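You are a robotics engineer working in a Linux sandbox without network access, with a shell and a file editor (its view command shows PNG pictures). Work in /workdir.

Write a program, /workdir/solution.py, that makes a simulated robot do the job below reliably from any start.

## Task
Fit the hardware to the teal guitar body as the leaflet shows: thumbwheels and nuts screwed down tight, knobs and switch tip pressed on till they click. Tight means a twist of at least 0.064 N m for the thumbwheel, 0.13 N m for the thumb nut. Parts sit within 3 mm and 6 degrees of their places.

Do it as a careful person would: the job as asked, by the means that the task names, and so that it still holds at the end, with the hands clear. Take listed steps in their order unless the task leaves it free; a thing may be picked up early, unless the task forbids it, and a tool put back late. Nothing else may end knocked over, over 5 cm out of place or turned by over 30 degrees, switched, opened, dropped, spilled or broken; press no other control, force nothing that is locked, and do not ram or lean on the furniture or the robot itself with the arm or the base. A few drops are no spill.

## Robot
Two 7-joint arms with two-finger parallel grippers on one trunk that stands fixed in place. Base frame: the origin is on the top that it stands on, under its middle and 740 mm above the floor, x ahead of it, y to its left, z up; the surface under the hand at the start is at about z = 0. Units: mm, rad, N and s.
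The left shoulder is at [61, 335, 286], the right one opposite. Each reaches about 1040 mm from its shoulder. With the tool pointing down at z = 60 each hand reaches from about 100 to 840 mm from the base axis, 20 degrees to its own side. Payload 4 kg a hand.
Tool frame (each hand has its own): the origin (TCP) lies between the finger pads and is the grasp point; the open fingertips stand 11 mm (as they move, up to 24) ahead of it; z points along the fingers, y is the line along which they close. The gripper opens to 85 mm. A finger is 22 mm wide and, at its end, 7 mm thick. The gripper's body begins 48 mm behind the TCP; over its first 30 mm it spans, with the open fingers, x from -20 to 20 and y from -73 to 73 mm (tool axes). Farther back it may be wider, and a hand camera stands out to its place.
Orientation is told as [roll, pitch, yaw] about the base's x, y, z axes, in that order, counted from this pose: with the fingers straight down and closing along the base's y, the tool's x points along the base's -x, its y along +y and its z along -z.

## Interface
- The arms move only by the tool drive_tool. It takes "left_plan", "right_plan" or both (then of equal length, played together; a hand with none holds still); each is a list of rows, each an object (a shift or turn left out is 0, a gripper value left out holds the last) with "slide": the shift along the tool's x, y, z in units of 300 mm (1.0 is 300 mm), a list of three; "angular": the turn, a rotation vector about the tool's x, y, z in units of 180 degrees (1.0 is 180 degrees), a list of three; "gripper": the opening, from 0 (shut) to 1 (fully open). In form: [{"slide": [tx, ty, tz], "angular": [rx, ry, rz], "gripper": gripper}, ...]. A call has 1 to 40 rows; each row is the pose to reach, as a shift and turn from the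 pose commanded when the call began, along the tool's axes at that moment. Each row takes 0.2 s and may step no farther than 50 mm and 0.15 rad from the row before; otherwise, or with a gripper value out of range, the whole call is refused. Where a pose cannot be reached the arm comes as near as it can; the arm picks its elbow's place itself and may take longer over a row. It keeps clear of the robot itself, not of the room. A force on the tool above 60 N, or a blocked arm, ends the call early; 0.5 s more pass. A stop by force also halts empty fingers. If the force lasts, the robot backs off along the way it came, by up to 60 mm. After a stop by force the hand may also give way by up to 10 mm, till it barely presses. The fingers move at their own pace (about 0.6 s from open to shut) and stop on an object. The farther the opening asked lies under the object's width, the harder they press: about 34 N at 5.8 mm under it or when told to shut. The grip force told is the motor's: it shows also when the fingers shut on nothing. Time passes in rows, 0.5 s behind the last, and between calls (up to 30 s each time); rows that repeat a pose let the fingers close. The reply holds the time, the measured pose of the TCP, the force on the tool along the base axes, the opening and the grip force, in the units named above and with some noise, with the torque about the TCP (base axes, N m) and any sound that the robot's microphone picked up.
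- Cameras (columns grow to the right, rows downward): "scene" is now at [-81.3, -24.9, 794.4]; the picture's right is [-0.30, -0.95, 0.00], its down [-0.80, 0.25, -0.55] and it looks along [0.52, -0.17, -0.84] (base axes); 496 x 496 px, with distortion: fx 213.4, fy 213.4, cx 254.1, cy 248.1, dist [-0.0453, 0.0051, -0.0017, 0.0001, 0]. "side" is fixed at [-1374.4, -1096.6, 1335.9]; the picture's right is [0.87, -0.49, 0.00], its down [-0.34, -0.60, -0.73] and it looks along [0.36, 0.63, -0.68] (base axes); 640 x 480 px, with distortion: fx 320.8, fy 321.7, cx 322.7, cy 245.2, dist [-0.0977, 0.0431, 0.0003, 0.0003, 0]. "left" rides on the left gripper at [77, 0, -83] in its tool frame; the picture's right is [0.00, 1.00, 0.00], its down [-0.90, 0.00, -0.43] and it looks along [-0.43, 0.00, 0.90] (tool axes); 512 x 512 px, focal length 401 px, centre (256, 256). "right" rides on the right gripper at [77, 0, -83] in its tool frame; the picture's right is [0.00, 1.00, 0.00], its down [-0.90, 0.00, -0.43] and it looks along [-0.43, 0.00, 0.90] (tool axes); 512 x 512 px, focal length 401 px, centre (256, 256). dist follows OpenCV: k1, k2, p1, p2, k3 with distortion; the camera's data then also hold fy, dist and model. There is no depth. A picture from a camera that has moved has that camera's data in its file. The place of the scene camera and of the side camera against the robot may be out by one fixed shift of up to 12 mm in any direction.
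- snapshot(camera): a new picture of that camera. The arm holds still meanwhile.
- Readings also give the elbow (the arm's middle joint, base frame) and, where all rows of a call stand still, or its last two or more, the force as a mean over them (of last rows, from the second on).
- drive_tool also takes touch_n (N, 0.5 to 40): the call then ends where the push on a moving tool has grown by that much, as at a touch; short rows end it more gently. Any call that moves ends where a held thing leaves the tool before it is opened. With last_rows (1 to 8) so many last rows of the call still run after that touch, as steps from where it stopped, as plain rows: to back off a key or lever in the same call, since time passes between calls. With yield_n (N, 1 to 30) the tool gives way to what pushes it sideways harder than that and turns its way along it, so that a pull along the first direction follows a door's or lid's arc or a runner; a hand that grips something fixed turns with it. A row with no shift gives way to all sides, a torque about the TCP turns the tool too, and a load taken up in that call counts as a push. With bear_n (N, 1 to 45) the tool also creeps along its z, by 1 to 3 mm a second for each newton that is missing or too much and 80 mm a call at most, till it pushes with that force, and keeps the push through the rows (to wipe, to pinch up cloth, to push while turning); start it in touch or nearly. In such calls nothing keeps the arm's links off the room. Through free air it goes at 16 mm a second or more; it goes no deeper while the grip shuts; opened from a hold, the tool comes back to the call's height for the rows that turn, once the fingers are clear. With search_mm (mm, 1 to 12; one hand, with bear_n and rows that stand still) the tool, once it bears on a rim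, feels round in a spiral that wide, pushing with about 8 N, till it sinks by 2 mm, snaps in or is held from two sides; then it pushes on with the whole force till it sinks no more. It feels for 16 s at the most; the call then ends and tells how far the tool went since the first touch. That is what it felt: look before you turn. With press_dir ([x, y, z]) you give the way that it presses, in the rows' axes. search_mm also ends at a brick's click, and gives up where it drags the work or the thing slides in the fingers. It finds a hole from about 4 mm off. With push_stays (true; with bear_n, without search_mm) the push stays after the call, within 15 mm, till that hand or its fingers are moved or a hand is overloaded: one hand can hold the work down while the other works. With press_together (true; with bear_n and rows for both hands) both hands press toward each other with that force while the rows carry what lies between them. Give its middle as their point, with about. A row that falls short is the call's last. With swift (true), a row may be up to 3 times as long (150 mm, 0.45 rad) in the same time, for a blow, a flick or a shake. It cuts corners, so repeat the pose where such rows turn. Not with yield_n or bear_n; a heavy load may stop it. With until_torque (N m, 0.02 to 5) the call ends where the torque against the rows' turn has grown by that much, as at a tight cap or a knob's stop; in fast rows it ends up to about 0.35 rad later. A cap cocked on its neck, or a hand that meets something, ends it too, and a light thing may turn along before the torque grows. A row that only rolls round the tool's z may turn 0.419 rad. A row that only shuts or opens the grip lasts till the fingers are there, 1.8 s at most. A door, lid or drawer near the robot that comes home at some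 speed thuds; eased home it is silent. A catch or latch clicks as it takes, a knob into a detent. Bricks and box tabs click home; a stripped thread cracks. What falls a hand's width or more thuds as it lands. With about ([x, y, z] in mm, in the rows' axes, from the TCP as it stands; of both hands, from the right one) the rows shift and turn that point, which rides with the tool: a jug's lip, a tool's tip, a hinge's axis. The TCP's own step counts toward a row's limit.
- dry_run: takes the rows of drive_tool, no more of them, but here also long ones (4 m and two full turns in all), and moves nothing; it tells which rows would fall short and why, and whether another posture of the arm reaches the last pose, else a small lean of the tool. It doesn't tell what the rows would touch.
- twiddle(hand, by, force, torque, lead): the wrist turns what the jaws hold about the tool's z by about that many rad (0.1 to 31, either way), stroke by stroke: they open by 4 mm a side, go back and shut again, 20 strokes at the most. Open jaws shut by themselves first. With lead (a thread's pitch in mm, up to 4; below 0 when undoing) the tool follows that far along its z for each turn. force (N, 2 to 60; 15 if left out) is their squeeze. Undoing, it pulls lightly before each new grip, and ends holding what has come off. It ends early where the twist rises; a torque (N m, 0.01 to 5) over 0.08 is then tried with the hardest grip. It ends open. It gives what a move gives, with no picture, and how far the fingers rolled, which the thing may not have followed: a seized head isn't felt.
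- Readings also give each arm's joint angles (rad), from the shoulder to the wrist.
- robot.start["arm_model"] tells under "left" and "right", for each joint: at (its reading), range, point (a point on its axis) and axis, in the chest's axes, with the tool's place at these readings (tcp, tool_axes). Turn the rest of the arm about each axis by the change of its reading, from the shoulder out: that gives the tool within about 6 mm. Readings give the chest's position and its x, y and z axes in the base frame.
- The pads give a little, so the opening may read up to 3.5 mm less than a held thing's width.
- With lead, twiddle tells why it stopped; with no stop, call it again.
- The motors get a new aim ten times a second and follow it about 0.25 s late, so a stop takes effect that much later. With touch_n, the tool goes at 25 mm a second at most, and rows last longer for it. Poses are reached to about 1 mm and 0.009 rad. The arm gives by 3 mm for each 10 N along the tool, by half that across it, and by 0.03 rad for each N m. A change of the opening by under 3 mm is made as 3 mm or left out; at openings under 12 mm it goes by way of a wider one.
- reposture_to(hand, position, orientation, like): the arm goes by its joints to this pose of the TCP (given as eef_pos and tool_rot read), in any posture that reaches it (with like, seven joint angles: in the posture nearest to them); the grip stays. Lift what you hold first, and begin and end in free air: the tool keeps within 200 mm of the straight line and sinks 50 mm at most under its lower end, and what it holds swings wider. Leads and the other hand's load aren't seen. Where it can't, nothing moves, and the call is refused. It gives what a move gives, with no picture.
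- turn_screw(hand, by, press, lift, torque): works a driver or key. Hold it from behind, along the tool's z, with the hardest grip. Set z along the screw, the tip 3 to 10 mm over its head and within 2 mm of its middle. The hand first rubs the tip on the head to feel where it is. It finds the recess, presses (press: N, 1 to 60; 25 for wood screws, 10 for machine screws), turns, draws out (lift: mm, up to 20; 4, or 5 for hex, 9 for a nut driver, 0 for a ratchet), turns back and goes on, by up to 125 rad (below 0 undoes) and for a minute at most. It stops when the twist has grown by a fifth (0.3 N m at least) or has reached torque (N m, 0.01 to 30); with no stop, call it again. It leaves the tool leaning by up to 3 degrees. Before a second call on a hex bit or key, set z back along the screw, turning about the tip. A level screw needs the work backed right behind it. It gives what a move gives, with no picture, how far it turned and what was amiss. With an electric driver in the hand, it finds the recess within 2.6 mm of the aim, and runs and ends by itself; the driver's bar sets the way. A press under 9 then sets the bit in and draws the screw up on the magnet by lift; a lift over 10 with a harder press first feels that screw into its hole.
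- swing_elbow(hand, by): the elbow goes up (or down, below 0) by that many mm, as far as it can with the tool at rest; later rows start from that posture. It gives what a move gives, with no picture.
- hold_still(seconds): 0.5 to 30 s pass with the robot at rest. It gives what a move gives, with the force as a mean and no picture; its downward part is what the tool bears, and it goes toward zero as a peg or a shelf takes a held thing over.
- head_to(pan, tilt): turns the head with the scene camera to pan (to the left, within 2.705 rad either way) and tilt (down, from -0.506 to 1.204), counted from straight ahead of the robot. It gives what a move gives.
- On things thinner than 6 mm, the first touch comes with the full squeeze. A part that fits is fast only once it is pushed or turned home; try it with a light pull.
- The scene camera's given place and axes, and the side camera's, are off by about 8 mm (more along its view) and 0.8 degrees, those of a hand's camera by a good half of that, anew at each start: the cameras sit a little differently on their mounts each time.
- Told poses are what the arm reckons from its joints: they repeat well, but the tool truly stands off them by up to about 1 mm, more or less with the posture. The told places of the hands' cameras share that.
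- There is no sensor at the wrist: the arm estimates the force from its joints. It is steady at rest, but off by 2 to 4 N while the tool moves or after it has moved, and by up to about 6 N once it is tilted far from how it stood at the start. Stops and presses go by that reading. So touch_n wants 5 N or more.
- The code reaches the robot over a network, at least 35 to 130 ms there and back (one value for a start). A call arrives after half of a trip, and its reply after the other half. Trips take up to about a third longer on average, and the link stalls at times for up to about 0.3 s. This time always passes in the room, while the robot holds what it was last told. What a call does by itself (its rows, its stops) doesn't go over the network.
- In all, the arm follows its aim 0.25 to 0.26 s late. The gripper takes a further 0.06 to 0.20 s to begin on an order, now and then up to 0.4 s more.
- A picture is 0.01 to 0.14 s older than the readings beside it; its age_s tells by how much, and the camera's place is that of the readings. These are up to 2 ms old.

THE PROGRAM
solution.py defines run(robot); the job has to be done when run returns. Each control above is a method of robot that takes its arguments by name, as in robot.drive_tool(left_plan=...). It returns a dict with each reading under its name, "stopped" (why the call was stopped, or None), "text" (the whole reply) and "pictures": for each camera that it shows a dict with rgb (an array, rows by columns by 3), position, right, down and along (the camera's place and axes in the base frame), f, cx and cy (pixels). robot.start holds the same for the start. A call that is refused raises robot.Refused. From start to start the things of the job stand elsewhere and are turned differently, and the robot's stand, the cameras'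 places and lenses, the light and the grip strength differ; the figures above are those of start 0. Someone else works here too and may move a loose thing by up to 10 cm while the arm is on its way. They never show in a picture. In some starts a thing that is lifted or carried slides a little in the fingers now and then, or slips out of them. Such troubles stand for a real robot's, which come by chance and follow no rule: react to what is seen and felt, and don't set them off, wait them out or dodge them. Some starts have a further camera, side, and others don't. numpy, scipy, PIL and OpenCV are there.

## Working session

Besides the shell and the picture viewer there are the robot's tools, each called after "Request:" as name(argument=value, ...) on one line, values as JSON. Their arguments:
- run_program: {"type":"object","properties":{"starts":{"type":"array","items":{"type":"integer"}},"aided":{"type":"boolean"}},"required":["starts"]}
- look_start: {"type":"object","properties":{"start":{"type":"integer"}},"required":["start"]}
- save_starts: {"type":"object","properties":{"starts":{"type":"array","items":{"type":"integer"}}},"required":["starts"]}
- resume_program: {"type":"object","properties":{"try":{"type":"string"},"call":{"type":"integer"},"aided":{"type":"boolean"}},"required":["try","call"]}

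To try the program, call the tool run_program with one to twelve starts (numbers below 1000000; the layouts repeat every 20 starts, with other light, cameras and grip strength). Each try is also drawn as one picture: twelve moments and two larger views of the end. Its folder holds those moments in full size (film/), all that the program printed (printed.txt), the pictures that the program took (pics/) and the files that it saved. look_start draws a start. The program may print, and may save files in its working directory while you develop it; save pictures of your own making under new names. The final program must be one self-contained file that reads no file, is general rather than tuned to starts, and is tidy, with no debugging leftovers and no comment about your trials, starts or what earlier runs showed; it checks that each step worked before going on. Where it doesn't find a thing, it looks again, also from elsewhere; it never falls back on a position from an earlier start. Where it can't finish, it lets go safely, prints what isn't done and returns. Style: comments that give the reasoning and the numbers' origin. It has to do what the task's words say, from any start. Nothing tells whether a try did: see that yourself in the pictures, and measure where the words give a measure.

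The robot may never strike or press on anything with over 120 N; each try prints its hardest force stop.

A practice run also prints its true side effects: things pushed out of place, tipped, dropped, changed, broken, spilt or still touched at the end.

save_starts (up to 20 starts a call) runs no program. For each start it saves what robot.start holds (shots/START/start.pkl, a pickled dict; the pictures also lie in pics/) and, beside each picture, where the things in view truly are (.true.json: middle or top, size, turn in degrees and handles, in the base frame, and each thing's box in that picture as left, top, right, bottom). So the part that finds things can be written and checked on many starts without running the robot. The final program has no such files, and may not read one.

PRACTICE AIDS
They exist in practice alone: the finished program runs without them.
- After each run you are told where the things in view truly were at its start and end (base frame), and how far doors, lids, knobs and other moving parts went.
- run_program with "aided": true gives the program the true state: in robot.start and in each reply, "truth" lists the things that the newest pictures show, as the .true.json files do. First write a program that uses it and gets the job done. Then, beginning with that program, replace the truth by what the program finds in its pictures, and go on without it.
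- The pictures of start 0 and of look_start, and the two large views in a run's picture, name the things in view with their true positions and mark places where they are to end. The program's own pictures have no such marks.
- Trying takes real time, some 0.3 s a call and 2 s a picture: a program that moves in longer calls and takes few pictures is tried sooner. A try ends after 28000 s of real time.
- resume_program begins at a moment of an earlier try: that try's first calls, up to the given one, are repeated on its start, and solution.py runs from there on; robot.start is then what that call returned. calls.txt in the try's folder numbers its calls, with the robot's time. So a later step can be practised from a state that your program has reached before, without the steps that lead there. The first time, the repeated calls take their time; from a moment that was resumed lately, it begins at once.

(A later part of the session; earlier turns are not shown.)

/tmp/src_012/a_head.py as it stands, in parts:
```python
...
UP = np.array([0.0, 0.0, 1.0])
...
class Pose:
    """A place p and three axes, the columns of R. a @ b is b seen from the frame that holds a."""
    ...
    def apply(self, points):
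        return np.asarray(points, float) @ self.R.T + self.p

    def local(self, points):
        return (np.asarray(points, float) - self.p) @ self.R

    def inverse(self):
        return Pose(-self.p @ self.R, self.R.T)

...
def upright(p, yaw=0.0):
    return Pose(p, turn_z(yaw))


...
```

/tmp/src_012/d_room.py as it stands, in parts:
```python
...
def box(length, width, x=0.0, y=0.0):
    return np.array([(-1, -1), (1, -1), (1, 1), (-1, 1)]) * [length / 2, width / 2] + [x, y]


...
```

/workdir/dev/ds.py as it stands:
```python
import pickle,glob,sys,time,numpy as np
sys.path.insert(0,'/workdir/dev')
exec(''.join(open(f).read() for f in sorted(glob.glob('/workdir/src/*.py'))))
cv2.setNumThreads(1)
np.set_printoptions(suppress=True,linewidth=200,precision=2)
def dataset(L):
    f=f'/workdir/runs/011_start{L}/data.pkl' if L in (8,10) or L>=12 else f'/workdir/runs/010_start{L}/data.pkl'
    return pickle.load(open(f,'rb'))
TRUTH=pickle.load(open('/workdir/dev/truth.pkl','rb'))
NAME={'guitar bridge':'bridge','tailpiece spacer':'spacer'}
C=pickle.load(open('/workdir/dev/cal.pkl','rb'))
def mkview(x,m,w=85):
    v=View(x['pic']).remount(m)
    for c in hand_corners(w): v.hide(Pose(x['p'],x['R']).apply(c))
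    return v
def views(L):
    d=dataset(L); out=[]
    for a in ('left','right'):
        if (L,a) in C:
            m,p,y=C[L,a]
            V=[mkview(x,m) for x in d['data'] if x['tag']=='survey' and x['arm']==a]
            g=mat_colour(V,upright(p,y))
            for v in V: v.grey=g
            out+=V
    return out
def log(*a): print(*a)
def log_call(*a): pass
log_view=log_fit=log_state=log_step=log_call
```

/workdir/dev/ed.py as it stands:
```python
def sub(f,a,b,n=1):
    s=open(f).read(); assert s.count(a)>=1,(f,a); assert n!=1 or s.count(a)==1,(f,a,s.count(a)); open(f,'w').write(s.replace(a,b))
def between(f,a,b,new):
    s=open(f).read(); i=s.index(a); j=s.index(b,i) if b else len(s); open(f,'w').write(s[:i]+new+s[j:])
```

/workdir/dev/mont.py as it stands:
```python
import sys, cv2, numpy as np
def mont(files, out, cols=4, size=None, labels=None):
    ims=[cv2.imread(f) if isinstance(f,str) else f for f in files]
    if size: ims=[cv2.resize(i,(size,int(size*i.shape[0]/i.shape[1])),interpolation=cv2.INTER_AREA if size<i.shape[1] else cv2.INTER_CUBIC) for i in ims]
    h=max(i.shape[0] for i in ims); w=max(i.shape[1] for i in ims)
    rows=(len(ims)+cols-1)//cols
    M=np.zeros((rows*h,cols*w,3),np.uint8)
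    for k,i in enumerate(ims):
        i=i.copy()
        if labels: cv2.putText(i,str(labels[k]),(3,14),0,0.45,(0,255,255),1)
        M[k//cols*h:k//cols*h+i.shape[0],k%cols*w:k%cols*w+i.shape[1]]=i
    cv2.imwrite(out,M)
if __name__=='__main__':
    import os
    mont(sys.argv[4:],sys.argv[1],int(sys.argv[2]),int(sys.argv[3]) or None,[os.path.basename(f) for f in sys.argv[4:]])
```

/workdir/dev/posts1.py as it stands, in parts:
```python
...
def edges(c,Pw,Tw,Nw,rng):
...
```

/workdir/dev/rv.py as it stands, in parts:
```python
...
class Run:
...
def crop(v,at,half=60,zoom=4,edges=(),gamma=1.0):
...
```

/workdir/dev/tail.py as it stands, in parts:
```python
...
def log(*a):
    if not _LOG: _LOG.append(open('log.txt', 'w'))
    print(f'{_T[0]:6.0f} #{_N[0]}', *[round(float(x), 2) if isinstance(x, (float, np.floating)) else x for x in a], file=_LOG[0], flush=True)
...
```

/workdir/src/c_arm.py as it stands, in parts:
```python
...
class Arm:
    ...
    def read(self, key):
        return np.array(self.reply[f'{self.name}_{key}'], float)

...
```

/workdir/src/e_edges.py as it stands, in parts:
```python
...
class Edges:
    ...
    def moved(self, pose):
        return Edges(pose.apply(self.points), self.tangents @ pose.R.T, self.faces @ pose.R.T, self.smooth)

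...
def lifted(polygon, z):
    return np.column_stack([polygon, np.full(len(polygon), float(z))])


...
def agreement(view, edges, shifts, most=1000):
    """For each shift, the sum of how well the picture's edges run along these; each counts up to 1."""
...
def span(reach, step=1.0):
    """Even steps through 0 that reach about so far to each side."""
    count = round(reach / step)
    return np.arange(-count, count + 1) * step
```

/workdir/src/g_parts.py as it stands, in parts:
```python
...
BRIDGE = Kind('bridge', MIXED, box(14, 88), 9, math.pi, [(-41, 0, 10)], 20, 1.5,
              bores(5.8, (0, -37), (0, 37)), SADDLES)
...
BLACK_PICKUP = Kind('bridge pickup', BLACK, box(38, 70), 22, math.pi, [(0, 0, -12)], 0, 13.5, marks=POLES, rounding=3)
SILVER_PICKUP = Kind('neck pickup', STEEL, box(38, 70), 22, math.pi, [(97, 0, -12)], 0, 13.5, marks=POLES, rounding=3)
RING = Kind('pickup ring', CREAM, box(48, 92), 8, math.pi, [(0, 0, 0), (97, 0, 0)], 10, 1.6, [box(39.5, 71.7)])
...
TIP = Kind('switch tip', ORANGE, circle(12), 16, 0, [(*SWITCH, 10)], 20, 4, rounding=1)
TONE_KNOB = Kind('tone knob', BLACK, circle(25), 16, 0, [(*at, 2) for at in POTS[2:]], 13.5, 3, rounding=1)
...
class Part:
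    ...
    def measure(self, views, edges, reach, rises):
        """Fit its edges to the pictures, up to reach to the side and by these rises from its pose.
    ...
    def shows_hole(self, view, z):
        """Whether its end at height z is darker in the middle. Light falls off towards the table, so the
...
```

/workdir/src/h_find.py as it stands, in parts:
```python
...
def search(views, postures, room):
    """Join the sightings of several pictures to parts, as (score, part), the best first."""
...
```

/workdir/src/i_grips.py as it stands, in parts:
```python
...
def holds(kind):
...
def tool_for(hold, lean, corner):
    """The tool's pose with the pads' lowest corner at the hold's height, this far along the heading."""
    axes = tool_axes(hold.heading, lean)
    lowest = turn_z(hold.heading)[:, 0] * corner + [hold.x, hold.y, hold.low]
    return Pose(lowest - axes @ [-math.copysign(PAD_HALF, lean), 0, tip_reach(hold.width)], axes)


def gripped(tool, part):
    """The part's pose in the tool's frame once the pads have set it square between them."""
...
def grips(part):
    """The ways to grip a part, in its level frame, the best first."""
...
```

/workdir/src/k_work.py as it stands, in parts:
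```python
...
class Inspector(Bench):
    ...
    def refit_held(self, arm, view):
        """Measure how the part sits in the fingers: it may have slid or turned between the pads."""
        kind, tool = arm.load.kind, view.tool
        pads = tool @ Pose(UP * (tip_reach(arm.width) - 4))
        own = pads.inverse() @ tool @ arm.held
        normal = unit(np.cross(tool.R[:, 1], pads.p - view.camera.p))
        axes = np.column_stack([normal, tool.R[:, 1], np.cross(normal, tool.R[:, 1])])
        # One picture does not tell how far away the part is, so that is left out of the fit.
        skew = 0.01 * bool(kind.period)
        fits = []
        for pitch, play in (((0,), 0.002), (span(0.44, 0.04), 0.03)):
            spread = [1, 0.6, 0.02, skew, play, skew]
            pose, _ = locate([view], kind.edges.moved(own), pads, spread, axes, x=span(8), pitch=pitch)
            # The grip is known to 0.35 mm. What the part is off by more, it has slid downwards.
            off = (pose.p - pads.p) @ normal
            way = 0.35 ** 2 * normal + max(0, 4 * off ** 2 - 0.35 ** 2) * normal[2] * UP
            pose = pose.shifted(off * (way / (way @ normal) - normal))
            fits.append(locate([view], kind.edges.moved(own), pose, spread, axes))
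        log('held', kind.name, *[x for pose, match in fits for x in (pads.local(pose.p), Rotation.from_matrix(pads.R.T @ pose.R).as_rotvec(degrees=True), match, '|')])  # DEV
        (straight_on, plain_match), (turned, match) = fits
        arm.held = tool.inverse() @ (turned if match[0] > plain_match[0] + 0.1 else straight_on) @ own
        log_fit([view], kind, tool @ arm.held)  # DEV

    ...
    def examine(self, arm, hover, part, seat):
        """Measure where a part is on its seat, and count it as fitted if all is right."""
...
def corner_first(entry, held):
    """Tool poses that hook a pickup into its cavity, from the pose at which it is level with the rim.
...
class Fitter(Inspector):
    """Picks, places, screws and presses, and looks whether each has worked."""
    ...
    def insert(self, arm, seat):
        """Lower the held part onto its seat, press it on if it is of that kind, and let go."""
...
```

```bash
cd /workdir; cat > dev/t_m.py <<'EOF'
import sys; sys.path.insert(0,'/workdir/dev')
from rv import *
def show(name, ns):
    R=Run(name)
    for f in R.fits:
        if f[0]==list(ns): print(name, f[0], f[1].round(1), type(f[3]))
    return R
for n,ns in (('012_start13',(38,39)),('012_start13',(52,53)),('012_start9',(38,39)),('012_start9',(61,62))): show(n,ns)
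EOF
python dev/t_m.py; for s in 13 9 8; do echo == $s; grep -v ' found ' runs/012_start$s/log.txt | grep -E 'seat|body|---|GAVE|TROUBLE' | cut -c1-170 | head -50; done
```

```text
== 13
    18 #1 body from above 1.04 [ 349. -194.   46.] -1.57
    54 #7 body from above 1.14 [ 346. -185.   46.] -1.57
   214 #33 --- bridge pickup [  0.   0. -13.]
   281 #37 body off [-1.13 -1.71  0.38] 0.12 match [0.77 0.75] points 1156
   310 #39 body off [-0.27  0.04 -0.12] -0.03 match [0.73 0.77] points 965
   310 #39 seat bridge pickup off [-0.35  1.14 -0.04] tilt 1.1 yaw -0.7 match [0.45 0.43]
   310 #39 --- neck pickup [ 97.   0. -13.]
   347 #43 body off [ 0.24  0.26 -0.15] 0.11 match [0.91 0.76] points 370
   370 #45 body off [-0.39 -0.01 -0.39] -0.02 match [0.88 0.79] points 412
   370 #45 seat neck pickup off [-0.09 -0.72  1.93] tilt 1.8 yaw -0.5 match [0.71 0.42]
   370 #45 --- neck pickup [ 97.   0. -13.]
   400 #49 body off [ 0.37 -0.14  0.46] -0.02 match [0.92 0.78] points 394
   411 #51 body off [ 0.    0.04 -0.02] 0.03 match [0.88 0.66] points 514
   439 #53 body off [-0.14  0.11 -0.01] 0.06 match [0.83 0.74] points 605
   439 #53 seat neck pickup off [0.13 1.7  0.87] tilt 1.9 yaw -0.8 match [0.66 0.41]
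   439 #53 --- pickup ring [0. 0. 0.]
   480 #57 body off [ 0.35 -0.31  0.07] -0.09 match [0.7 0.4] points 762
   506 #59 body off [-0.05  0.03  0.03] -0.03 match [0.72 0.7 ] points 817
   506 #59 seat pickup ring off [-0.75  1.02  5.06] tilt 1.0 yaw -0.5 match [0.91 0.91]
   506 #59 --- pickup ring [0. 0. 0.]
   560 #63 body off [ 0.06  0.1  -0.28] 0.09 match [0.74 0.72] points 536
   596 #65 body off [-0.1   0.07  0.07] -0.07 match [0.75 0.74] points 626
   596 #65 seat pickup ring off [ 1.49 -0.57  0.3 ] tilt 0.5 yaw -0.2 match [0.93 0.89]
   596 #65 --- pickup ring [97.  0.  0.]
   636 #68 --- pickup ring [97.  0.  0.]
   673 #72 body off [-0.46  0.09 -0.88] 0.08 match [0.78 0.59] points 379
   701 #74 body off [0.15 0.18 0.33] -0.06 match [0.85 0.76] points 494
   701 #74 seat pickup ring off [-0.7   0.97  0.88] tilt 0.4 yaw -0.3 match [0.89 0.89]
== 9
    18 #1 body from above 1.05 [351.  10.  46.] -1.57
    76 #10 body from above 1.11 [351.  13.  46.] -1.57
   221 #33 --- tone knob [-113. -106.    2.]
   285 #37 body off [ 0.25  0.37 -0.34] 0.1 match [0.7  0.65] points 756
   319 #39 body off [-0.07 -0.13 -0.02] -0.04 match [0.68 0.66] points 619
   319 #39 seat tone knob off [ 1.4  -0.24 -0.65] tilt 2.0 yaw -0.0 match [0.49 0.6 ]
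   319 #39 --- tone knob [-113. -106.    2.]
   330 #41 body off [-0.07  0.08  0.2 ] 0.03 match [0.67 0.64] points 635
   330 #41 seat tone knob off [ 1.   -0.28 -1.46] tilt 2.5 yaw -0.0 match [0.44 0.68]
   358 #43 body off [ 0.12 -0.06 -0.12] 0.03 match [0.7  0.64] points 619
   358 #43 seat tone knob off [-1.28  0.06 -2.41] tilt 3.7 yaw 0.0 match [0.87 0.8 ]
   358 #43 --- tone knob [-113. -106.    2.]
   367 #45 body off [-0.02 -0.09  0.08] -0.06 match [0.67 0.64] points 617
   367 #45 seat tone knob off [-1.14  0.09 -2.48] tilt 2.3 yaw -0.0 match [0.85 0.81]
   389 #47 body off [-0.23 -0.03 -0.23] 0.13 match [0.67 0.63] points 619
   389 #47 seat tone knob off [-1.02  0.37 -2.2 ] tilt 3.5 yaw 0.0 match [0.77 0.79]
   389 #47 --- tone knob [-113. -106.    2.]
   398 #49 body off [0.16 0.1  0.12] -0.05 match [0.69 0.63] points 617
   398 #49 seat tone knob off [-0.8   0.37 -1.97] tilt 2.7 yaw 0.0 match [0.78 0.78]
   427 #51 body off [ 0.03 -0.03 -0.16] 0.02 match [0.64 0.64] points 619
   427 #51 seat tone knob off [-1.05  0.46 -2.12] tilt 3.7 yaw 0.1 match [0.83 0.8 ]
   427 #51 --- tone knob [-113. -106.    2.]
   437 #53 body off [-0.01 -0.03  0.12] -0.03 match [0.68 0.62] points 617
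   437 #53 seat tone knob off [-0.84  0.35 -1.83] tilt 3.1 yaw 0.0 match [0.82 0.78]
   463 #55 body off [ 0.02  0.07 -0.09] 0.06 match [0.67 0.65] points 622
   463 #55 seat tone knob off [ 0.    0.4  -1.39] tilt 1.5 yaw 0.0 match [0.84 0.75]
   463 #55 --- tone knob [-148.  -68.    2.]
   484 #56 TROUBLE the right arm has no free way to [107. 211.  64.]
   493 #56 --- tone knob [-148.  -68.    2.]
   526 #60 body off [0.15 0.28 0.15] -0.16 match [0.72 0.65] points 652
   566 #62 body off [-0.18  0.06 -0.06] 0.15 match [0.74 0.61] points 536
   566 #62 seat tone knob off [ 2.08  1.2  -0.7 ] tilt 1.1 yaw -0.0 match [0.44 0.51]
   566 #62 --- tone knob [-148.  -68.    2.]
   574 #64 body off [0.16 0.4  0.42] -0.04 match [0.71 0.57] points 508
   574 #64 seat tone knob off [ 1.64  0.99 -2.18] tilt 0.9 yaw 0.0 match [0.43 0.52]
   612 #66 body off [ 0.17 -0.18 -0.25] -0.04 match [0.71 0.71] points 392
   612 #66 seat tone knob off [-0.08  0.51 -1.83] tilt 0.7 yaw 0.0 match [0.08 0.01]
   630 #67 --- tone knob [-148.  -68.    2.]
   641 #69 --- tone knob [-148.  -68.    2.]
   712 #72 --- tone knob [-148.  -68.    2.]
   748 #75 --- tone knob [-148.  -68.    2.]
   783 #80 TROUBLE no hand has room to take a tone knob
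   789 #80 --- tone knob [-148.  -68.    2.]
   810 #85 TROUBLE no hand has room to take a tone knob
   815 #85 --- tone knob [-148.  -68.    2.]
   838 #90 TROUBLE no hand has room to take a tone knob
   844 #90 --- tone knob [-148.  -68.    2.]
   865 #95 TROUBLE no hand has room to take a tone knob
   872 #95 --- tone knob [-148.  -68.    2.]
   895 #100 TROUBLE no hand has room to take a tone knob
== 8
    23 #1 body from above 0.99 [353. -84.  46.] -1.57
    82 #10 body from above 1.05 [353. -87.  46.] -1.57
   239 #33 --- pickguard [ 82. -72.   6.]
   317 #37 body off [-1.97  0.51  0.49] 0.0 match [0.95 0.87] points 199
   342 #39 body off [ 0.09 -0.16 -0.14] 0.04 match [0.98 0.95] points 131
   342 #39 seat pickguard off [-0.26  0.59 -0.24] tilt 0.1 yaw 0.4 match [0.94 0.93]
   342 #39 --- switch ring [152.  84.   0.]
   386 #43 body off [-0.66 -0.1  -1.02] 0.03 match [0.87 0.43] points 262
   412 #45 body off [-0.   -0.19  0.11] -0.07 match [0.98 0.63] points 84
   412 #45 seat switch ring off [ 0.41  0.18 -0.08] tilt 0.4 yaw 0.0 match [0.89 0.85]
   412 #45 --- switch tip [152.  84.  10.]
   425 #47 --- switch tip [152.  84.  10.]
   633 #70 TROUBLE no switch tip is to be seen on the bench
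   640 #70 --- switch tip [152.  84.  10.]
   746 #86 TROUBLE no switch tip is to be seen on the bench
   752 #86 --- switch tip [152.  84.  10.]
   861 #102 TROUBLE no switch tip is to be seen on the bench
   867 #102 --- switch tip [152.  84.  10.]
   975 #118 --- switch tip [152.  84.  10.]
   986 #118 TROUBLE the right arm has no free way to [-81. -83.  59.]
   992 #118 --- switch tip [152.  84.  10.]
   992 #118 TROUBLE the right arm has no free way to [-81. -83.  60.]
   996 #118 --- switch tip [152.  84.  10.]
   997 #118 TROUBLE the right arm has no free way to [-81. -83.  60.]
   997 #118 GAVE UP the right arm has no free way to [-81. -83.  60.]Traceback (most recent call last):
  File "/workdir/dev/t_m.py", line 8, in <module>
    for n,ns in (('012_start13',(38,39)),('012_start13',(52,53)),('012_start9',(38,39)),('012_start9',(61,62))): show(n,ns)
                                                                                                                 ~~~~^^^^^^
  File "/workdir/dev/t_m.py", line 6, in show
    if f[0]==list(ns): print(name, f[0], f[1].round(1), type(f[3]))
                                                             ~^^^
IndexError: tuple index out of range
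```

```bash
cd /workdir; cat > dev/t_m.py <<'EOF'
import sys; sys.path.insert(0,'/workdir/dev')
from rv import *
def case(name, ns, kind, k, runs={}):
    if name not in runs:
        R=Run(name); runs[name]=(R,)
    R,=runs[name]
    b=Fitter(Fake); b.body=Pose(*R.state['body'])
    f=[f for f in R.fits if f[0]==list(ns)][-1]
    seat=kind.seats[k]
    part=Part(kind,b.body@seat); b.parts=[part]
    V=[R[n] for n in ns]
    b.look_twice=lambda *a:V; b.missing=lambda p:print('MISSING'); b.regain_body=lambda a:print('regain')
    print('==',name,ns,kind.name); t=time.time()
    part.fast=True
    b.examine(None,None,part,seat); print('accepted',part.home is not None,round(time.time()-t,2))
    return [crop(v,part.middle,int(kind.radius*3+25),max(1,int(200/(kind.radius*3+25))),[kind.proud.moved(part.pose)],0.7) for v in V]
ims=[]
for a in (('012_start13',(38,39),BLACK_PICKUP,0),('012_start13',(44,45),SILVER_PICKUP,0),('012_start13',(52,53),SILVER_PICKUP,0),('012_start13',(58,59),RING,0),
          ('012_start9',(38,39),TONE_KNOB,0),('012_start9',(54,55),TONE_KNOB,0),('012_start9',(61,62),TONE_KNOB,1),('012_start9',(65,66),TONE_KNOB,1)):
    ims+=case(*a)
ims=[cv2.resize(i,(380,380)) for i in ims]
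cv2.imwrite('/workdir/dev/v/m.png',np.vstack([np.hstack(ims[k:k+4]) for k in range(0,16,4)]))
EOF
python dev/t_m.py
```

```text
== 012_start13 (38, 39) bridge pickup
body off [-1.42 -1.68  0.24] 0.08 match [0.73 0.77] points 958
      wider [-0.08  5.82  3.33] [ -0.18 -10.61   0.2 ] [0.41 0.4 ] [0.89 0.89]
seat bridge pickup off [-0.39  3.6   6.68] angle 10.6 match [0.89 0.89]
accepted False 0.82
== 012_start13 (44, 45) neck pickup
body off [-1.38 -1.42 -0.28] 0.17 match [0.84 0.76] points 427
      wider [0.05 4.67 2.03] [  0.04 -10.29  -0.23] [0.61 0.49] [0.87 0.84]
seat neck pickup off [-0.05  4.42  5.87] angle 10.3 match [0.87 0.84]
accepted False 0.84
== 012_start13 (52, 53) neck pickup
body off [-1.17 -1.43  0.11] 0.23 match [0.82 0.71] points 607
      wider [-0.32  5.53  5.57] [  0.23 -10.21   0.12] [0.59 0.4 ] [0.86 0.88]
seat neck pickup off [-0.24  3.31  6.14] angle 10.2 match [0.86 0.88]
accepted False 0.83
== 012_start13 (58, 59) pickup ring
body off [-1.34 -1.67  0.16] 0.13 match [0.72 0.7 ] points 832
seat pickup ring off [-0.85  0.43  4.54] angle 0.3 match [0.79 0.85]
accepted False 0.1
== 012_start9 (38, 39) tone knob
body off [ 0.17  0.21 -0.33] 0.07 match [0.69 0.66] points 619
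      wider [ 1.84  1.94 -0.3 ] [0. 0. 0.] [0.58 0.59] [0.84 0.53]
seat tone knob off [3.8  4.23 3.63] angle 0.0 match [0.84 0.53]
accepted False 0.27
== 012_start9 (54, 55) tone knob
body off [ 0.18  0.23 -0.42] 0.19 match [0.68 0.65] points 621
seat tone knob off [ 0.1   0.3  -0.09] angle 0.0 match [0.81 0.77]
accepted True 0.06
== 012_start9 (61, 62) tone knob
body off [ 0.07  0.73 -0.32] 0.15 match [0.57 0.39] points 666
      wider [-1.73  1.48  4.72] [-10.8    2.62   0.17] [0.44 0.48] [0.63 0.69]
seat tone knob off [-3.75  2.67  4.56] angle 11.1 match [0.63 0.69]
accepted False 0.26
== 012_start9 (65, 66) tone knob
body off [ 0.4   0.93 -0.18] 0.07 match [0.52 0.38] points 517
      wider [-9.19 -0.71 -7.35] [ 0. -0. -0.] [0.13 0.05] [0.3  0.39]
      wider [-3.56  1.11 -0.5 ] [15.36 -6.5  -0.15] [0.3  0.39] [0.3  0.62]
seat tone knob off [-15.02   2.4   -4.77] angle 16.7 match [0.3  0.62]
accepted False 0.27
```

View /workdir/dev/v/m.png

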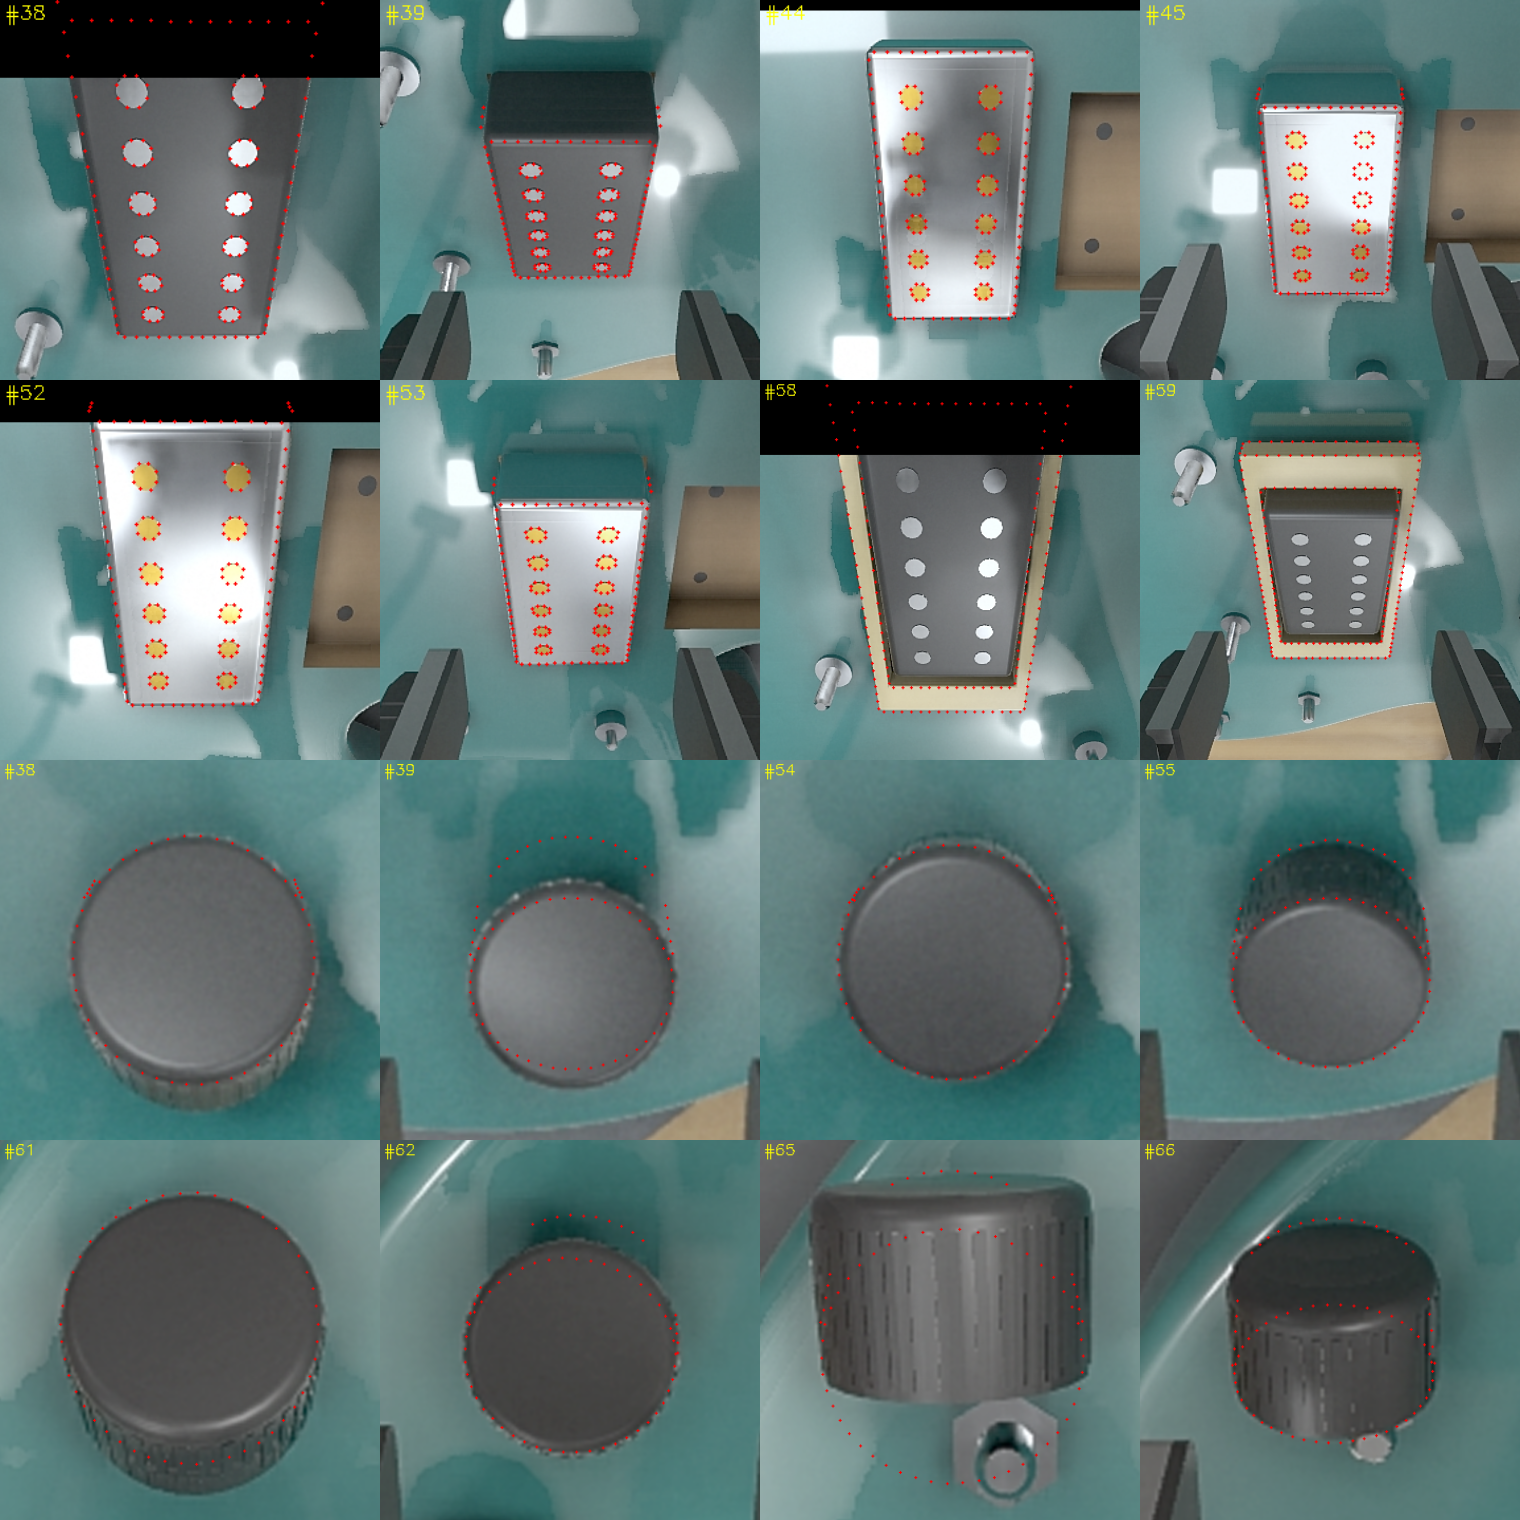

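```bash
cd /workdir; cat dev/t_plan.py; grep -v ' found ' runs/012_start8/log.txt | sed -n '/switch tip/,$p' | head -12 | cut -c1-200; grep ' found ' runs/012_start8/log.txt | grep tip | head; grep -h heard runs/012*/log.txt | cut -c1-220 | head -8; grep -v ' found ' runs/012_start9/log.txt | grep -E '#(67|68|69|70) ' | cut -c1-200
```

```text
from ds import *
R=pickle.load(open('dev/find.pkl','rb')); K={k.name:k for k in LEAFLET_ORDER}
class Rb: start={f'{n}_{k}':v for n in('left','right') for k,v in (('eef_pos',[0,0,0]),('tool_rot',[0,0,0]))}
def bench(L):
    b=Fitter(Rb); m,p,y=C[L,'left']; b.body=upright(p,y)
    P=select([(s,Part(K[n],Pose(p,Rm))) for s,n,p,Rm in R[L] if s>.5 or True],[])
    P=[p for p in P if b.body.local(p.middle)[0]>-480]
    b.parts=P; b.room=Room(views(L),b.body,[q.prism() for q in P])
    for p in P: b.ground(p)
    kept=[part.pose.apply(lifted(box(100, 24) if part.kind is GUARD else circle(24), 0)) for part in P if part.kind.rest]
    if kept: b.plank=[Prism(hull(np.vstack(kept)), b.room.floor(kept[0].mean(0)) + GUARD.rest, 0.5)]
    return b
def one(L):
    b=bench(L); out=[]; t0=time.time()
    for kind in LEAFLET_ORDER:
        for seat in kind.seats:
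            loose=[p for p in b.parts if p.kind is kind and p.seat is None]
            if not loose: b.parts.append(Part(kind,b.body@seat)); b.parts[-1].seat=seat; out.append(kind.name[:5]+':-'); continue
            o=''
            for it in range(4):
                ms=[m for m in (b.next_move(p,seat) for p in loose) if m]
                if not ms: o+='NONE'; part=loose[0]; break
                t=b.body@seat; m=min(ms,key=lambda m:m.cost+3*(m.target.gap(t)[0]>1)); part=m.part
                for a in b.arms: a.parked=a is not m.arm
                held=m.pick.inverse()@part.pose; pl=b.placing(m.arm,kind,held,m.width,m.target,b.obstacles(part)).pose
                drop=(pl@held).p[2]-m.target.p[2]; lean=math.asin(m.pick.R[2,0])
                o+=f'{m.arm.name[0]}{m.cost:.1f}'+(f'/l{lean:.2f}' if abs(lean)>.01 else '')+(f'/d{drop:.0f}' if drop>.1 else '')+(f'/w{m.width:.0f}' if kind.period else '')
                part.pose=m.target
                if m.target.gap(t)[0]<1: break
                o+='>'
            if kind in TORQUES:
                tool=tool_for(holds(kind)[0],0,-11); fr=b.body@seat
                o+='T'+'%.1f'%min(b.easiest(a,[fr@x@tool for x in kind.alike()],hand_balls(19,10),b.obstacles(part)).cost for a in b.arms)
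            part.seat=seat; part.pose=b.body@seat; out.append(kind.name.replace(' ','')[:3]+kind.name[-2:]+':'+o)
    return f'L{L} {time.time()-t0:.0f}s '+' '.join(out)
if __name__=='__main__':
    from multiprocessing import Pool
    for r in Pool(2).imap(one,[int(a) for a in sys.argv[1:]] or range(20)): print(r,flush=True)
   412 #45 --- switch tip [152.  84.  10.]
   413 #45        drive_tool {} -> None | right joints allow a turn about the tool's z of: [4.538, -3.84]
   419 #45        drive_tool {} -> None | right joints allow a turn about the tool's z of: [4.538, -2.443]
   423 #46        drive_tool {} -> None | right joints allow a turn about the tool's z of: [4.189, -2.443]
   425 #47 loose switch tip at [352.5  223.17   7.99] off [-1.69 -1.53 -0.06] -0.03 match [0.68 0.77] paint 1.0
   425 #47 end True 55.63 57.65 [241.61 254.69]
   425 #47 --- switch tip [152.  84.  10.]
   425 #47 move switch tip left cost 0.9 w 12.1 lean 0.0 from [352.5  223.17   8.05] to [512.   275.95   8.05]
   457 #47        drive_tool {} -> None | left joints allow a turn about the tool's z of: [3.142, -3.84]
   464 #47        drive_tool {} -> None | right joints allow a turn about the tool's z of: [3.491, -3.491]
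   466 #47        drive_tool {} -> None | right joints allow a turn about the tool's z of: [3.316, -3.84]
   473 #47        drive_tool {} -> None | left joints allow a turn about the tool's z of: [4.363, -5.236]
   239 #33 found switch tip [354.2  224.69   8.05] 2.49 lies [np.float64(0.83)]
   975 #118 found switch tip [-81.06 -83.44   6.05] 1.41 lies [np.float64(0.57)]
   339 #41        drive_tool {'bear_n': 36, 'press_dir': [-0.0, -0.004999979166692707, 0.9999875000260415]} -> None | left joints allow a turn about the tool's z of: [4.538, -4.363] / heard: snap
   961 #104        drive_tool {'bear_n': 20, 'press_dir': [-0.001999998666666933, 0.004999969166737709, 0.9999855000517083]} -> None | left joints allow a turn about the tool's z of: [4.189, -4.189] / heard: snap
  1029 #110        drive_tool {'bear_n': 20, 'press_dir': [-0.004999979166692707, 0.003999939333579366, 0.9999795001367078]} -> None | left joints allow a turn about the tool's z of: [4.363, -4.363] / heard: snap
   630 #67 --- tone knob [-148.  -68.    2.]
   632 #67        drive_tool {} -> None | left joints allow a turn about the tool's z of: [4.014, -3.142]
   636 #67        drive_tool {} -> None | left joints allow a turn about the tool's z of: [3.491, -5.934]
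   640 #68        drive_tool {} -> None | left joints allow a turn about the tool's z of: [3.665, -5.585]
   641 #69 loose tone knob at [284.44 175.48  57.12] off [-0.08  1.29 -1.54] -0.02 match [0.57 0.67] paint 1.0
   641 #69 end False 5.36 17.08 [257.09 248.29]
   641 #69 --- tone knob [-148.  -68.    2.]
   641 #69 move tone knob left cost 1.03 w 25.22 lean -0.15 from [284.44 175.48  57.12] to [476.   350.76  14.61]
   672 #69        drive_tool {} -> None | left joints allow a turn about the tool's z of: [3.665, -5.585]
   674 #69        drive_tool {} -> None | left joints allow a turn about the tool's z of: [3.142, -6.283]
   679 #70        drive_tool {} -> None | left joints allow a turn about the tool's z of: [3.316, -6.109]
```

```bash
cd /workdir; (timeout 550 python dev/t_plan.py > /tmp/plan.txt 2>&1 &) ; cat > dev/t_h.py <<'EOF'
import sys; sys.path.insert(0,'/workdir/dev')
from rv import *
ims=[]
for name,ns,kind in (('012_start8',[46,47],TIP),('012_start8',[48,49],TIP),('012_start9',[68,69],TONE_KNOB),('012_start9',[34,35],TONE_KNOB)):
    R=Run(name); f=[f for f in R.fits if f[0][-1]==ns[-1]]
    print(name,[ff[0] for ff in R.fits if abs(ff[0][-1]-ns[-1])<3])
    if not f: continue
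    f=f[-1]; V=[R[n] for n in f[0]]
    pose=Pose(f[1],f[2]); print(pose.p,pose.R[:,2])
    part=Part(kind,pose)
    if name=='012_start8' or ns[-1]==69:
        if not part.lies: part.pose=pose@kind.lying.offset
    m=part.measure(V,kind.edges,6,span(1.5,1.5)); print('match',m,part.middle,part.lies)
    v=V[-1]; top=part.pose.local(v.camera.p)[2]>0
    for v in (V if not part.lies else V[-1:]): print('facing top',top,'hole',part.shows_hole(v,kind.height*top))
    ims.append(crop(v,part.middle,50,4,[kind.edges.moved(part.pose)],0.7))
cv2.imwrite('/workdir/dev/v/m.png',np.hstack(ims))
# gripped: part yawed against the pads ends up square
p=Part(BRIDGE,upright((0,0,0),0.1)); tool=tool_for(holds(BRIDGE)[0],0.15,-6)
print('gripped',gripped(tool,p).R[1], (tool.inverse()@p.pose).R[1])
p=Part(TIP,upright((0,0,0),0.1)@TIP.lying.offset)
for g in grips(Part(TIP,TIP.lying.offset))[:4]: print(g.width,gripped(g.tool,p).R[1],(g.tool.inverse()@p.pose).R[1])
# corner first
for hold,lean in ((holds(BLACK_PICKUP)[0],0),(holds(BLACK_PICKUP)[1],0.15)):
    tool=tool_for(hold,lean,-6); held=tool.inverse()
    for q in corner_first(tool,held):
        c=(q@held).apply(lifted(box(38,70),0)); print(c.round(1).tolist(), 'tool z',q.R[:,2])
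    print()
EOF
python dev/t_h.py
```

```text
012_start8 [[44, 45]]
012_start8 []
012_start9 []
012_start9 []Traceback (most recent call last):
  File "/workdir/dev/t_h.py", line 17, in <module>
    cv2.imwrite('/workdir/dev/v/m.png',np.hstack(ims))
                                       ~~~~~~~~~^^^^^
    return _nx.concatenate(arrs, 1, dtype=dtype, casting=casting)
           ~~~~~~~~~~~~~~~^^^^^^^^^^^^^^^^^^^^^^^^^^^^^^^^^^^^^^^
ValueError: need at least one array to concatenate
```

```bash
cd /workdir; grep -E 'loose|found' runs/012_start9/log.txt | grep -E 'knob' | cut -c1-160;  grep -E 'loose|end ' runs/012_start8/log.txt | grep -E 'tip|end' | cut -c1-160; python - <<'EOF'
import re
s=open('/workdir/dev/t_h.py').read()
a=s.index('for name,ns'); b=s.index("    m=part.measure")
s=s[:a]+'''for name,ns,kind,mid,yaw in (('012_start8',[46,47],TIP,[352.5,223.17,8],2.46),('012_start8',[48,49],TIP,[352.5,223.17,8],2.46),('012_start9',[68,69],TONE_KNOB,[284.44,175.48,58.5],'s'),('012_start9',[34,35],TONE_KNOB,None,None)):
    R=Run(name); V=[R[n] for n in ns]
    if mid is None:
        l=[l for l in open(R.d+'/log.txt') if '#35 loose' in l][0]; mid=[float(x) for x in re.search(r'at \\[(.*?)\\]',l).group(1).split()]
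        part=Part(kind,Pose(np.array(mid)-UP*8))
    elif yaw=='s':
        part=max((Part(kind,upright(np.array(mid)-UP*kind.radius,y)@kind.lying.offset) for y in np.arange(0,3.14,.2)),key=lambda p:sum(agreement(v,kind.edges.moved(p.pose),np.zeros((1,3)))[0] for v in V))
    else: part=Part(kind,upright(np.array(mid)-UP*kind.radius,yaw)@kind.lying.offset)
'''+s[b:]
open('/workdir/dev/t_h.py','w').write(s)
EOF
python dev/t_h.py
```

```text
   221 #33 found volume knob [511.96 416.84  10.  ] -0.0  [np.float64(0.97)]
   221 #33 found volume knob [551.28 360.62   8.  ] -0.0  [np.float64(0.95)]
   221 #33 found tone knob [106.88 211.23   8.  ] -0.0  [np.float64(0.9)]
   221 #33 found tone knob [586.37 313.21   8.  ] -0.0  [np.float64(0.88)]
   258 #35 loose tone knob at [586.48 314.63   6.13] off [ 0.11  1.41 -1.87] -0.0 match [0.83 0.74] paint 1.0
   504 #58 loose tone knob at [107.05 212.9    6.56] off [ 0.18  1.68 -1.44] -0.0 match [0.89 0.78] paint 1.0
   630 #67 found tone knob [284.53 174.19  58.66] 1.11 lies [np.float64(0.58)]
   641 #69 loose tone knob at [284.44 175.48  57.12] off [-0.08  1.29 -1.54] -0.02 match [0.57 0.67] paint 1.0
   681 #71 loose tone knob at [284.54 175.33  57.4 ] off [ 0.09 -0.14  0.28] -0.01 match [0.67 0.69] paint 1.0
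   738 #74 loose tone knob at [471.93 350.3   11.01] off [ 3.55 -0.84 -3.6 ] -0.01 match [0.   0.54] paint 1.0
   748 #75 found tone knob [323.42 526.53   8.  ] -0.0  [np.float64(0.61)]
   920 #102 loose volume knob at [551.24 361.55   6.89] off [-0.04  0.93 -1.11] 0.0 match [0.88 0.8 ] paint 1.0
   992 #108 loose volume knob at [512.55 418.19   9.48] off [ 0.59  1.35 -0.52] 0.0 match [0.88 0.8 ] paint 1.0
   425 #47 loose switch tip at [352.5  223.17   7.99] off [-1.69 -1.53 -0.06] -0.03 match [0.68 0.77] paint 1.0
   425 #47 end True 55.63 57.65 [241.61 254.69]
   480 #49 loose switch tip at [354.37 223.33   8.08] off [1.87 0.17 0.03] 0.02 match [0.89 0.83] paint 0.0
match [0.71 0.8 ] [352.19 223.52   8.6 ] True
      hole 16 [56. 57. 55. 55. 57. 55. 55. 56. 58. 56. 56. 56. 52. 52. 53. 55. 57.]
facing top True hole False
match [0.9  0.87] [354.3  223.29   8.19] True
      hole 0 [53. 53. 52. 52. 43. 34. 33. 37. 45. 49. 45. 43. 51. 52. 53. 52. 52.]
facing top False hole True
      wider [ 1.55 -0.06 -0.39] [ 2.67 -2.   -0.5 ] [0.59 0.66] [0.76 0.76]
match [0.76 0.76] [284.84 176.17  57.32] True
      hole 0 [20. 20. 17.  8.  5.  5.  4.  5.  5.  4.  4.  5.  6.  6.  8. 17. 20.]
facing top False hole True
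match [0.88 0.77] [586.85 314.62   7.71] False
      hole 16 [65. 66. 67. 68. 70. 70. 72. 72. 72. 73. 74. 75. 76. 77. 77. 77. 77.]
facing top True hole False
      hole 16 [102. 102. 102. 102. 101. 101. 101.  99.  98.  97.  97.  96.  96.  93.  92.  93.  92.]
facing top True hole False
gripped [ 1.  -0.1  0. ] [ 1.  -0.1  0. ]
12.103547526961833 [-0. -1. -0.] [-0.  -1.  -0.1]
16 [ 0. -0.  1.] [ 0.  -0.1  1. ]
12.103547526961833 [0. 1. 0.] [0.  1.  0.1]
16 [-0.  0. -1.] [-0.   0.1 -1. ]
[[-17.5, -33.5, 3.0], [20.3, -33.6, 7.2], [20.0, 36.2, 11.7], [-17.7, 36.4, 7.5]] tool z [ 0.11  0.06 -0.99]
[[-17.5, -33.5, -2.5], [20.3, -33.6, 1.7], [20.0, 36.2, 6.2], [-17.7, 36.4, 2.0]] tool z [ 0.11  0.06 -0.99]
[[-20.3, -36.3, -2.5], [17.5, -36.4, 1.7], [17.2, 33.4, 6.2], [-20.5, 33.6, 2.0]] tool z [ 0.11  0.06 -0.99]
[[-20.3, -36.3, -2.5], [17.6, -36.3, -0.4], [17.6, 33.6, 1.9], [-20.4, 33.7, -0.2]] tool z [ 0.05  0.03 -1.  ]
[[-20.3, -36.3, -2.5], [17.7, -36.3, -2.5], [17.7, 33.7, -2.5], [-20.3, 33.7, -2.5]] tool z [ 0.  0. -1.]
[[-19.0, -35.0, -4.0], [19.0, -35.0, -4.0], [19.0, 35.0, -4.0], [-19.0, 35.0, -4.0]] tool z [ 0.  0. -1.]

[[-20.3, -33.6, 7.2], [17.5, -33.5, 3.0], [17.7, 36.4, 7.5], [-20.0, 36.2, 11.7]] tool z [ 0.04  0.06 -1.  ]
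[[-20.3, -33.6, 1.7], [17.5, -33.5, -2.5], [17.7, 36.4, 2.0], [-20.0, 36.2, 6.2]] tool z [ 0.04  0.06 -1.  ]
[[-17.5, -36.4, 1.7], [20.3, -36.3, -2.5], [20.5, 33.6, 2.0], [-17.2, 33.4, 6.2]] tool z [ 0.04  0.06 -1.  ]
[[-17.6, -36.3, -0.4], [20.3, -36.3, -2.5], [20.4, 33.7, -0.2], [-17.6, 33.6, 1.9]] tool z [ 0.09  0.03 -0.99]
[[-17.7, -36.3, -2.5], [20.3, -36.3, -2.5], [20.3, 33.7, -2.5], [-17.7, 33.7, -2.5]] tool z [ 0.15  0.   -0.99]
[[-19.0, -35.0, -4.0], [19.0, -35.0, -4.0], [19.0, 35.0, -4.0], [-19.0, 35.0, -4.0]] tool z [ 0.15  0.   -0.99]
```

```bash
cd /workdir; python - <<'EOF'
import sys; sys.path.insert(0,'dev')
from ed import *
sub('src/k_work.py',"""        arm.held = tool.inverse() @ (turned if match[0] > plain_match[0] + 0.1 else straight_on) @ own
""","""        arm.held = gripped(tool, Part(kind, (turned if match[0] > plain_match[0] + 0.1 else straight_on) @ own))
""")
EOF
cat dev/t_find2.py; sleep 200; cat /tmp/plan.txt
```

```text
from ds import *
from mont import *
R=pickle.load(open('dev/find.pkl','rb')); K={k.name:k for k in LEAFLET_ORDER}
tiles=[];lab=[]
def crop(L,p,l):
    V=[v for v in views(L) if v.shows(v.project(p[None]))[0]]; V.sort(key=lambda v:np.linalg.norm((v.camera.p-p)[:2]))
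    for v in (V+V)[:2]:
        g=np.stack(np.meshgrid(np.arange(130)-65,np.arange(130)-65),-1)*.6+v.project(p)
        tiles.append(np.clip(sample(v.rgb,g,cv2.INTER_CUBIC),0,255).astype(np.uint8)[...,::-1]); lab.append(f'{L} {l}')
low={}
for L in range(20):
    F=[(s,Part(K[n],Pose(p,Rm))) for s,n,p,Rm in R[L]]; sc={id(p):s for s,p in F}
    P=select(F,[]); o=[]
    for t in TRUTH[L]:
        n=NAME.get(t['name'],t['name'])
        if n in K and not((L,'right') not in C and t['centre'][1]<C[L,'left'][1][1]) and not any(p.kind.name==n and np.linalg.norm(p.middle[:2]-t['centre'][:2])<9 for p in P):
            c=[round(s,2) for s,p in F if p.kind.name==n and np.linalg.norm(p.middle[:2]-t['centre'][:2])<9]
            o.append(f'MISS {n} {c}'); crop(L,np.array(t['centre']),'miss '+n)
    for p in P:
        tr=[t for t in TRUTH[L] if NAME.get(t['name'],t['name'])==p.kind.name]
        if not any(np.linalg.norm(p.middle[:2]-t['centre'][:2])<9 for t in tr) and (len(tr)==len(p.kind.seats) or sc[id(p)]<.55): o.append(f'FALSE? {p.kind.name} {sc[id(p)]:.2f}'); crop(L,p.middle,'f? '+p.kind.name)
        else: low.setdefault(p.kind.name,[]).append(round(float(sc[id(p)]),2))
    nxt=[(round(float(s),2),p.kind.name) for s,p in F if p not in P and all(np.linalg.norm(p.middle-q.middle)>q.kind.radius+5 for q in P)][:2]
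    print(L,len(P),o,'next',nxt)
for n,v in low.items(): print(n,sorted(v)[:4],np.median(v))
if tiles: mont(tiles[:72],'dev/v/a.png',12,None,lab)
L0 49s thuel:r0.6T0.6 thuel:r0.8T0.6 brige:r0.1/w14 spaer:r1.0 spaer:l1.3 taice:l0.9/w18 thuut:l0.7T0.7 thuut:r1.0T0.7 briup:r0.8/w70 neck :- picku:- picku:- pickg:- switc:- swiip:r0.3>r1.7/l1.08>r1.2 tonob:r0.2 tonob:r1.0/l-0.15 volob:r0.2 volob:l0.5
L1 166s thuel:r0.6T0.6 thuel:l1.4/l-0.15T0.6 brige:l0.1/w14 spaer:r1.3 spaer:r1.0 taice:r0.1/w18 thuut:l1.1T0.7 thuut:l1.2T0.7 bridg:- neck :- picng:NONE picku:- pickg:- switc:- swiip:NONE tonob:l0.4 tonob:r0.5 volob:r0.2 volob:r0.5
L2 126s thuel:l0.6T0.6 thuel:l1.9/l-0.45T0.6 brige:l3.7/l0.15/w14 spaer:r1.3 spaer:r1.0 taice:l0.7/w18 thuut:r1.0T0.7 thuut:l1.5/l-0.15T0.7 briup:r0.9/w70 necup:r1.3/l-0.30/w70 picng:NONE picng:l1.6/w48 picrd:r1.7/d4/w45 swing:r1.7/d2 swiip:l0.5>r2.2/l0.84/d2>l1.7 tonob:r0.5 tonob:l1.2/l-0.15 volob:r0.5 volob:r0.7
```

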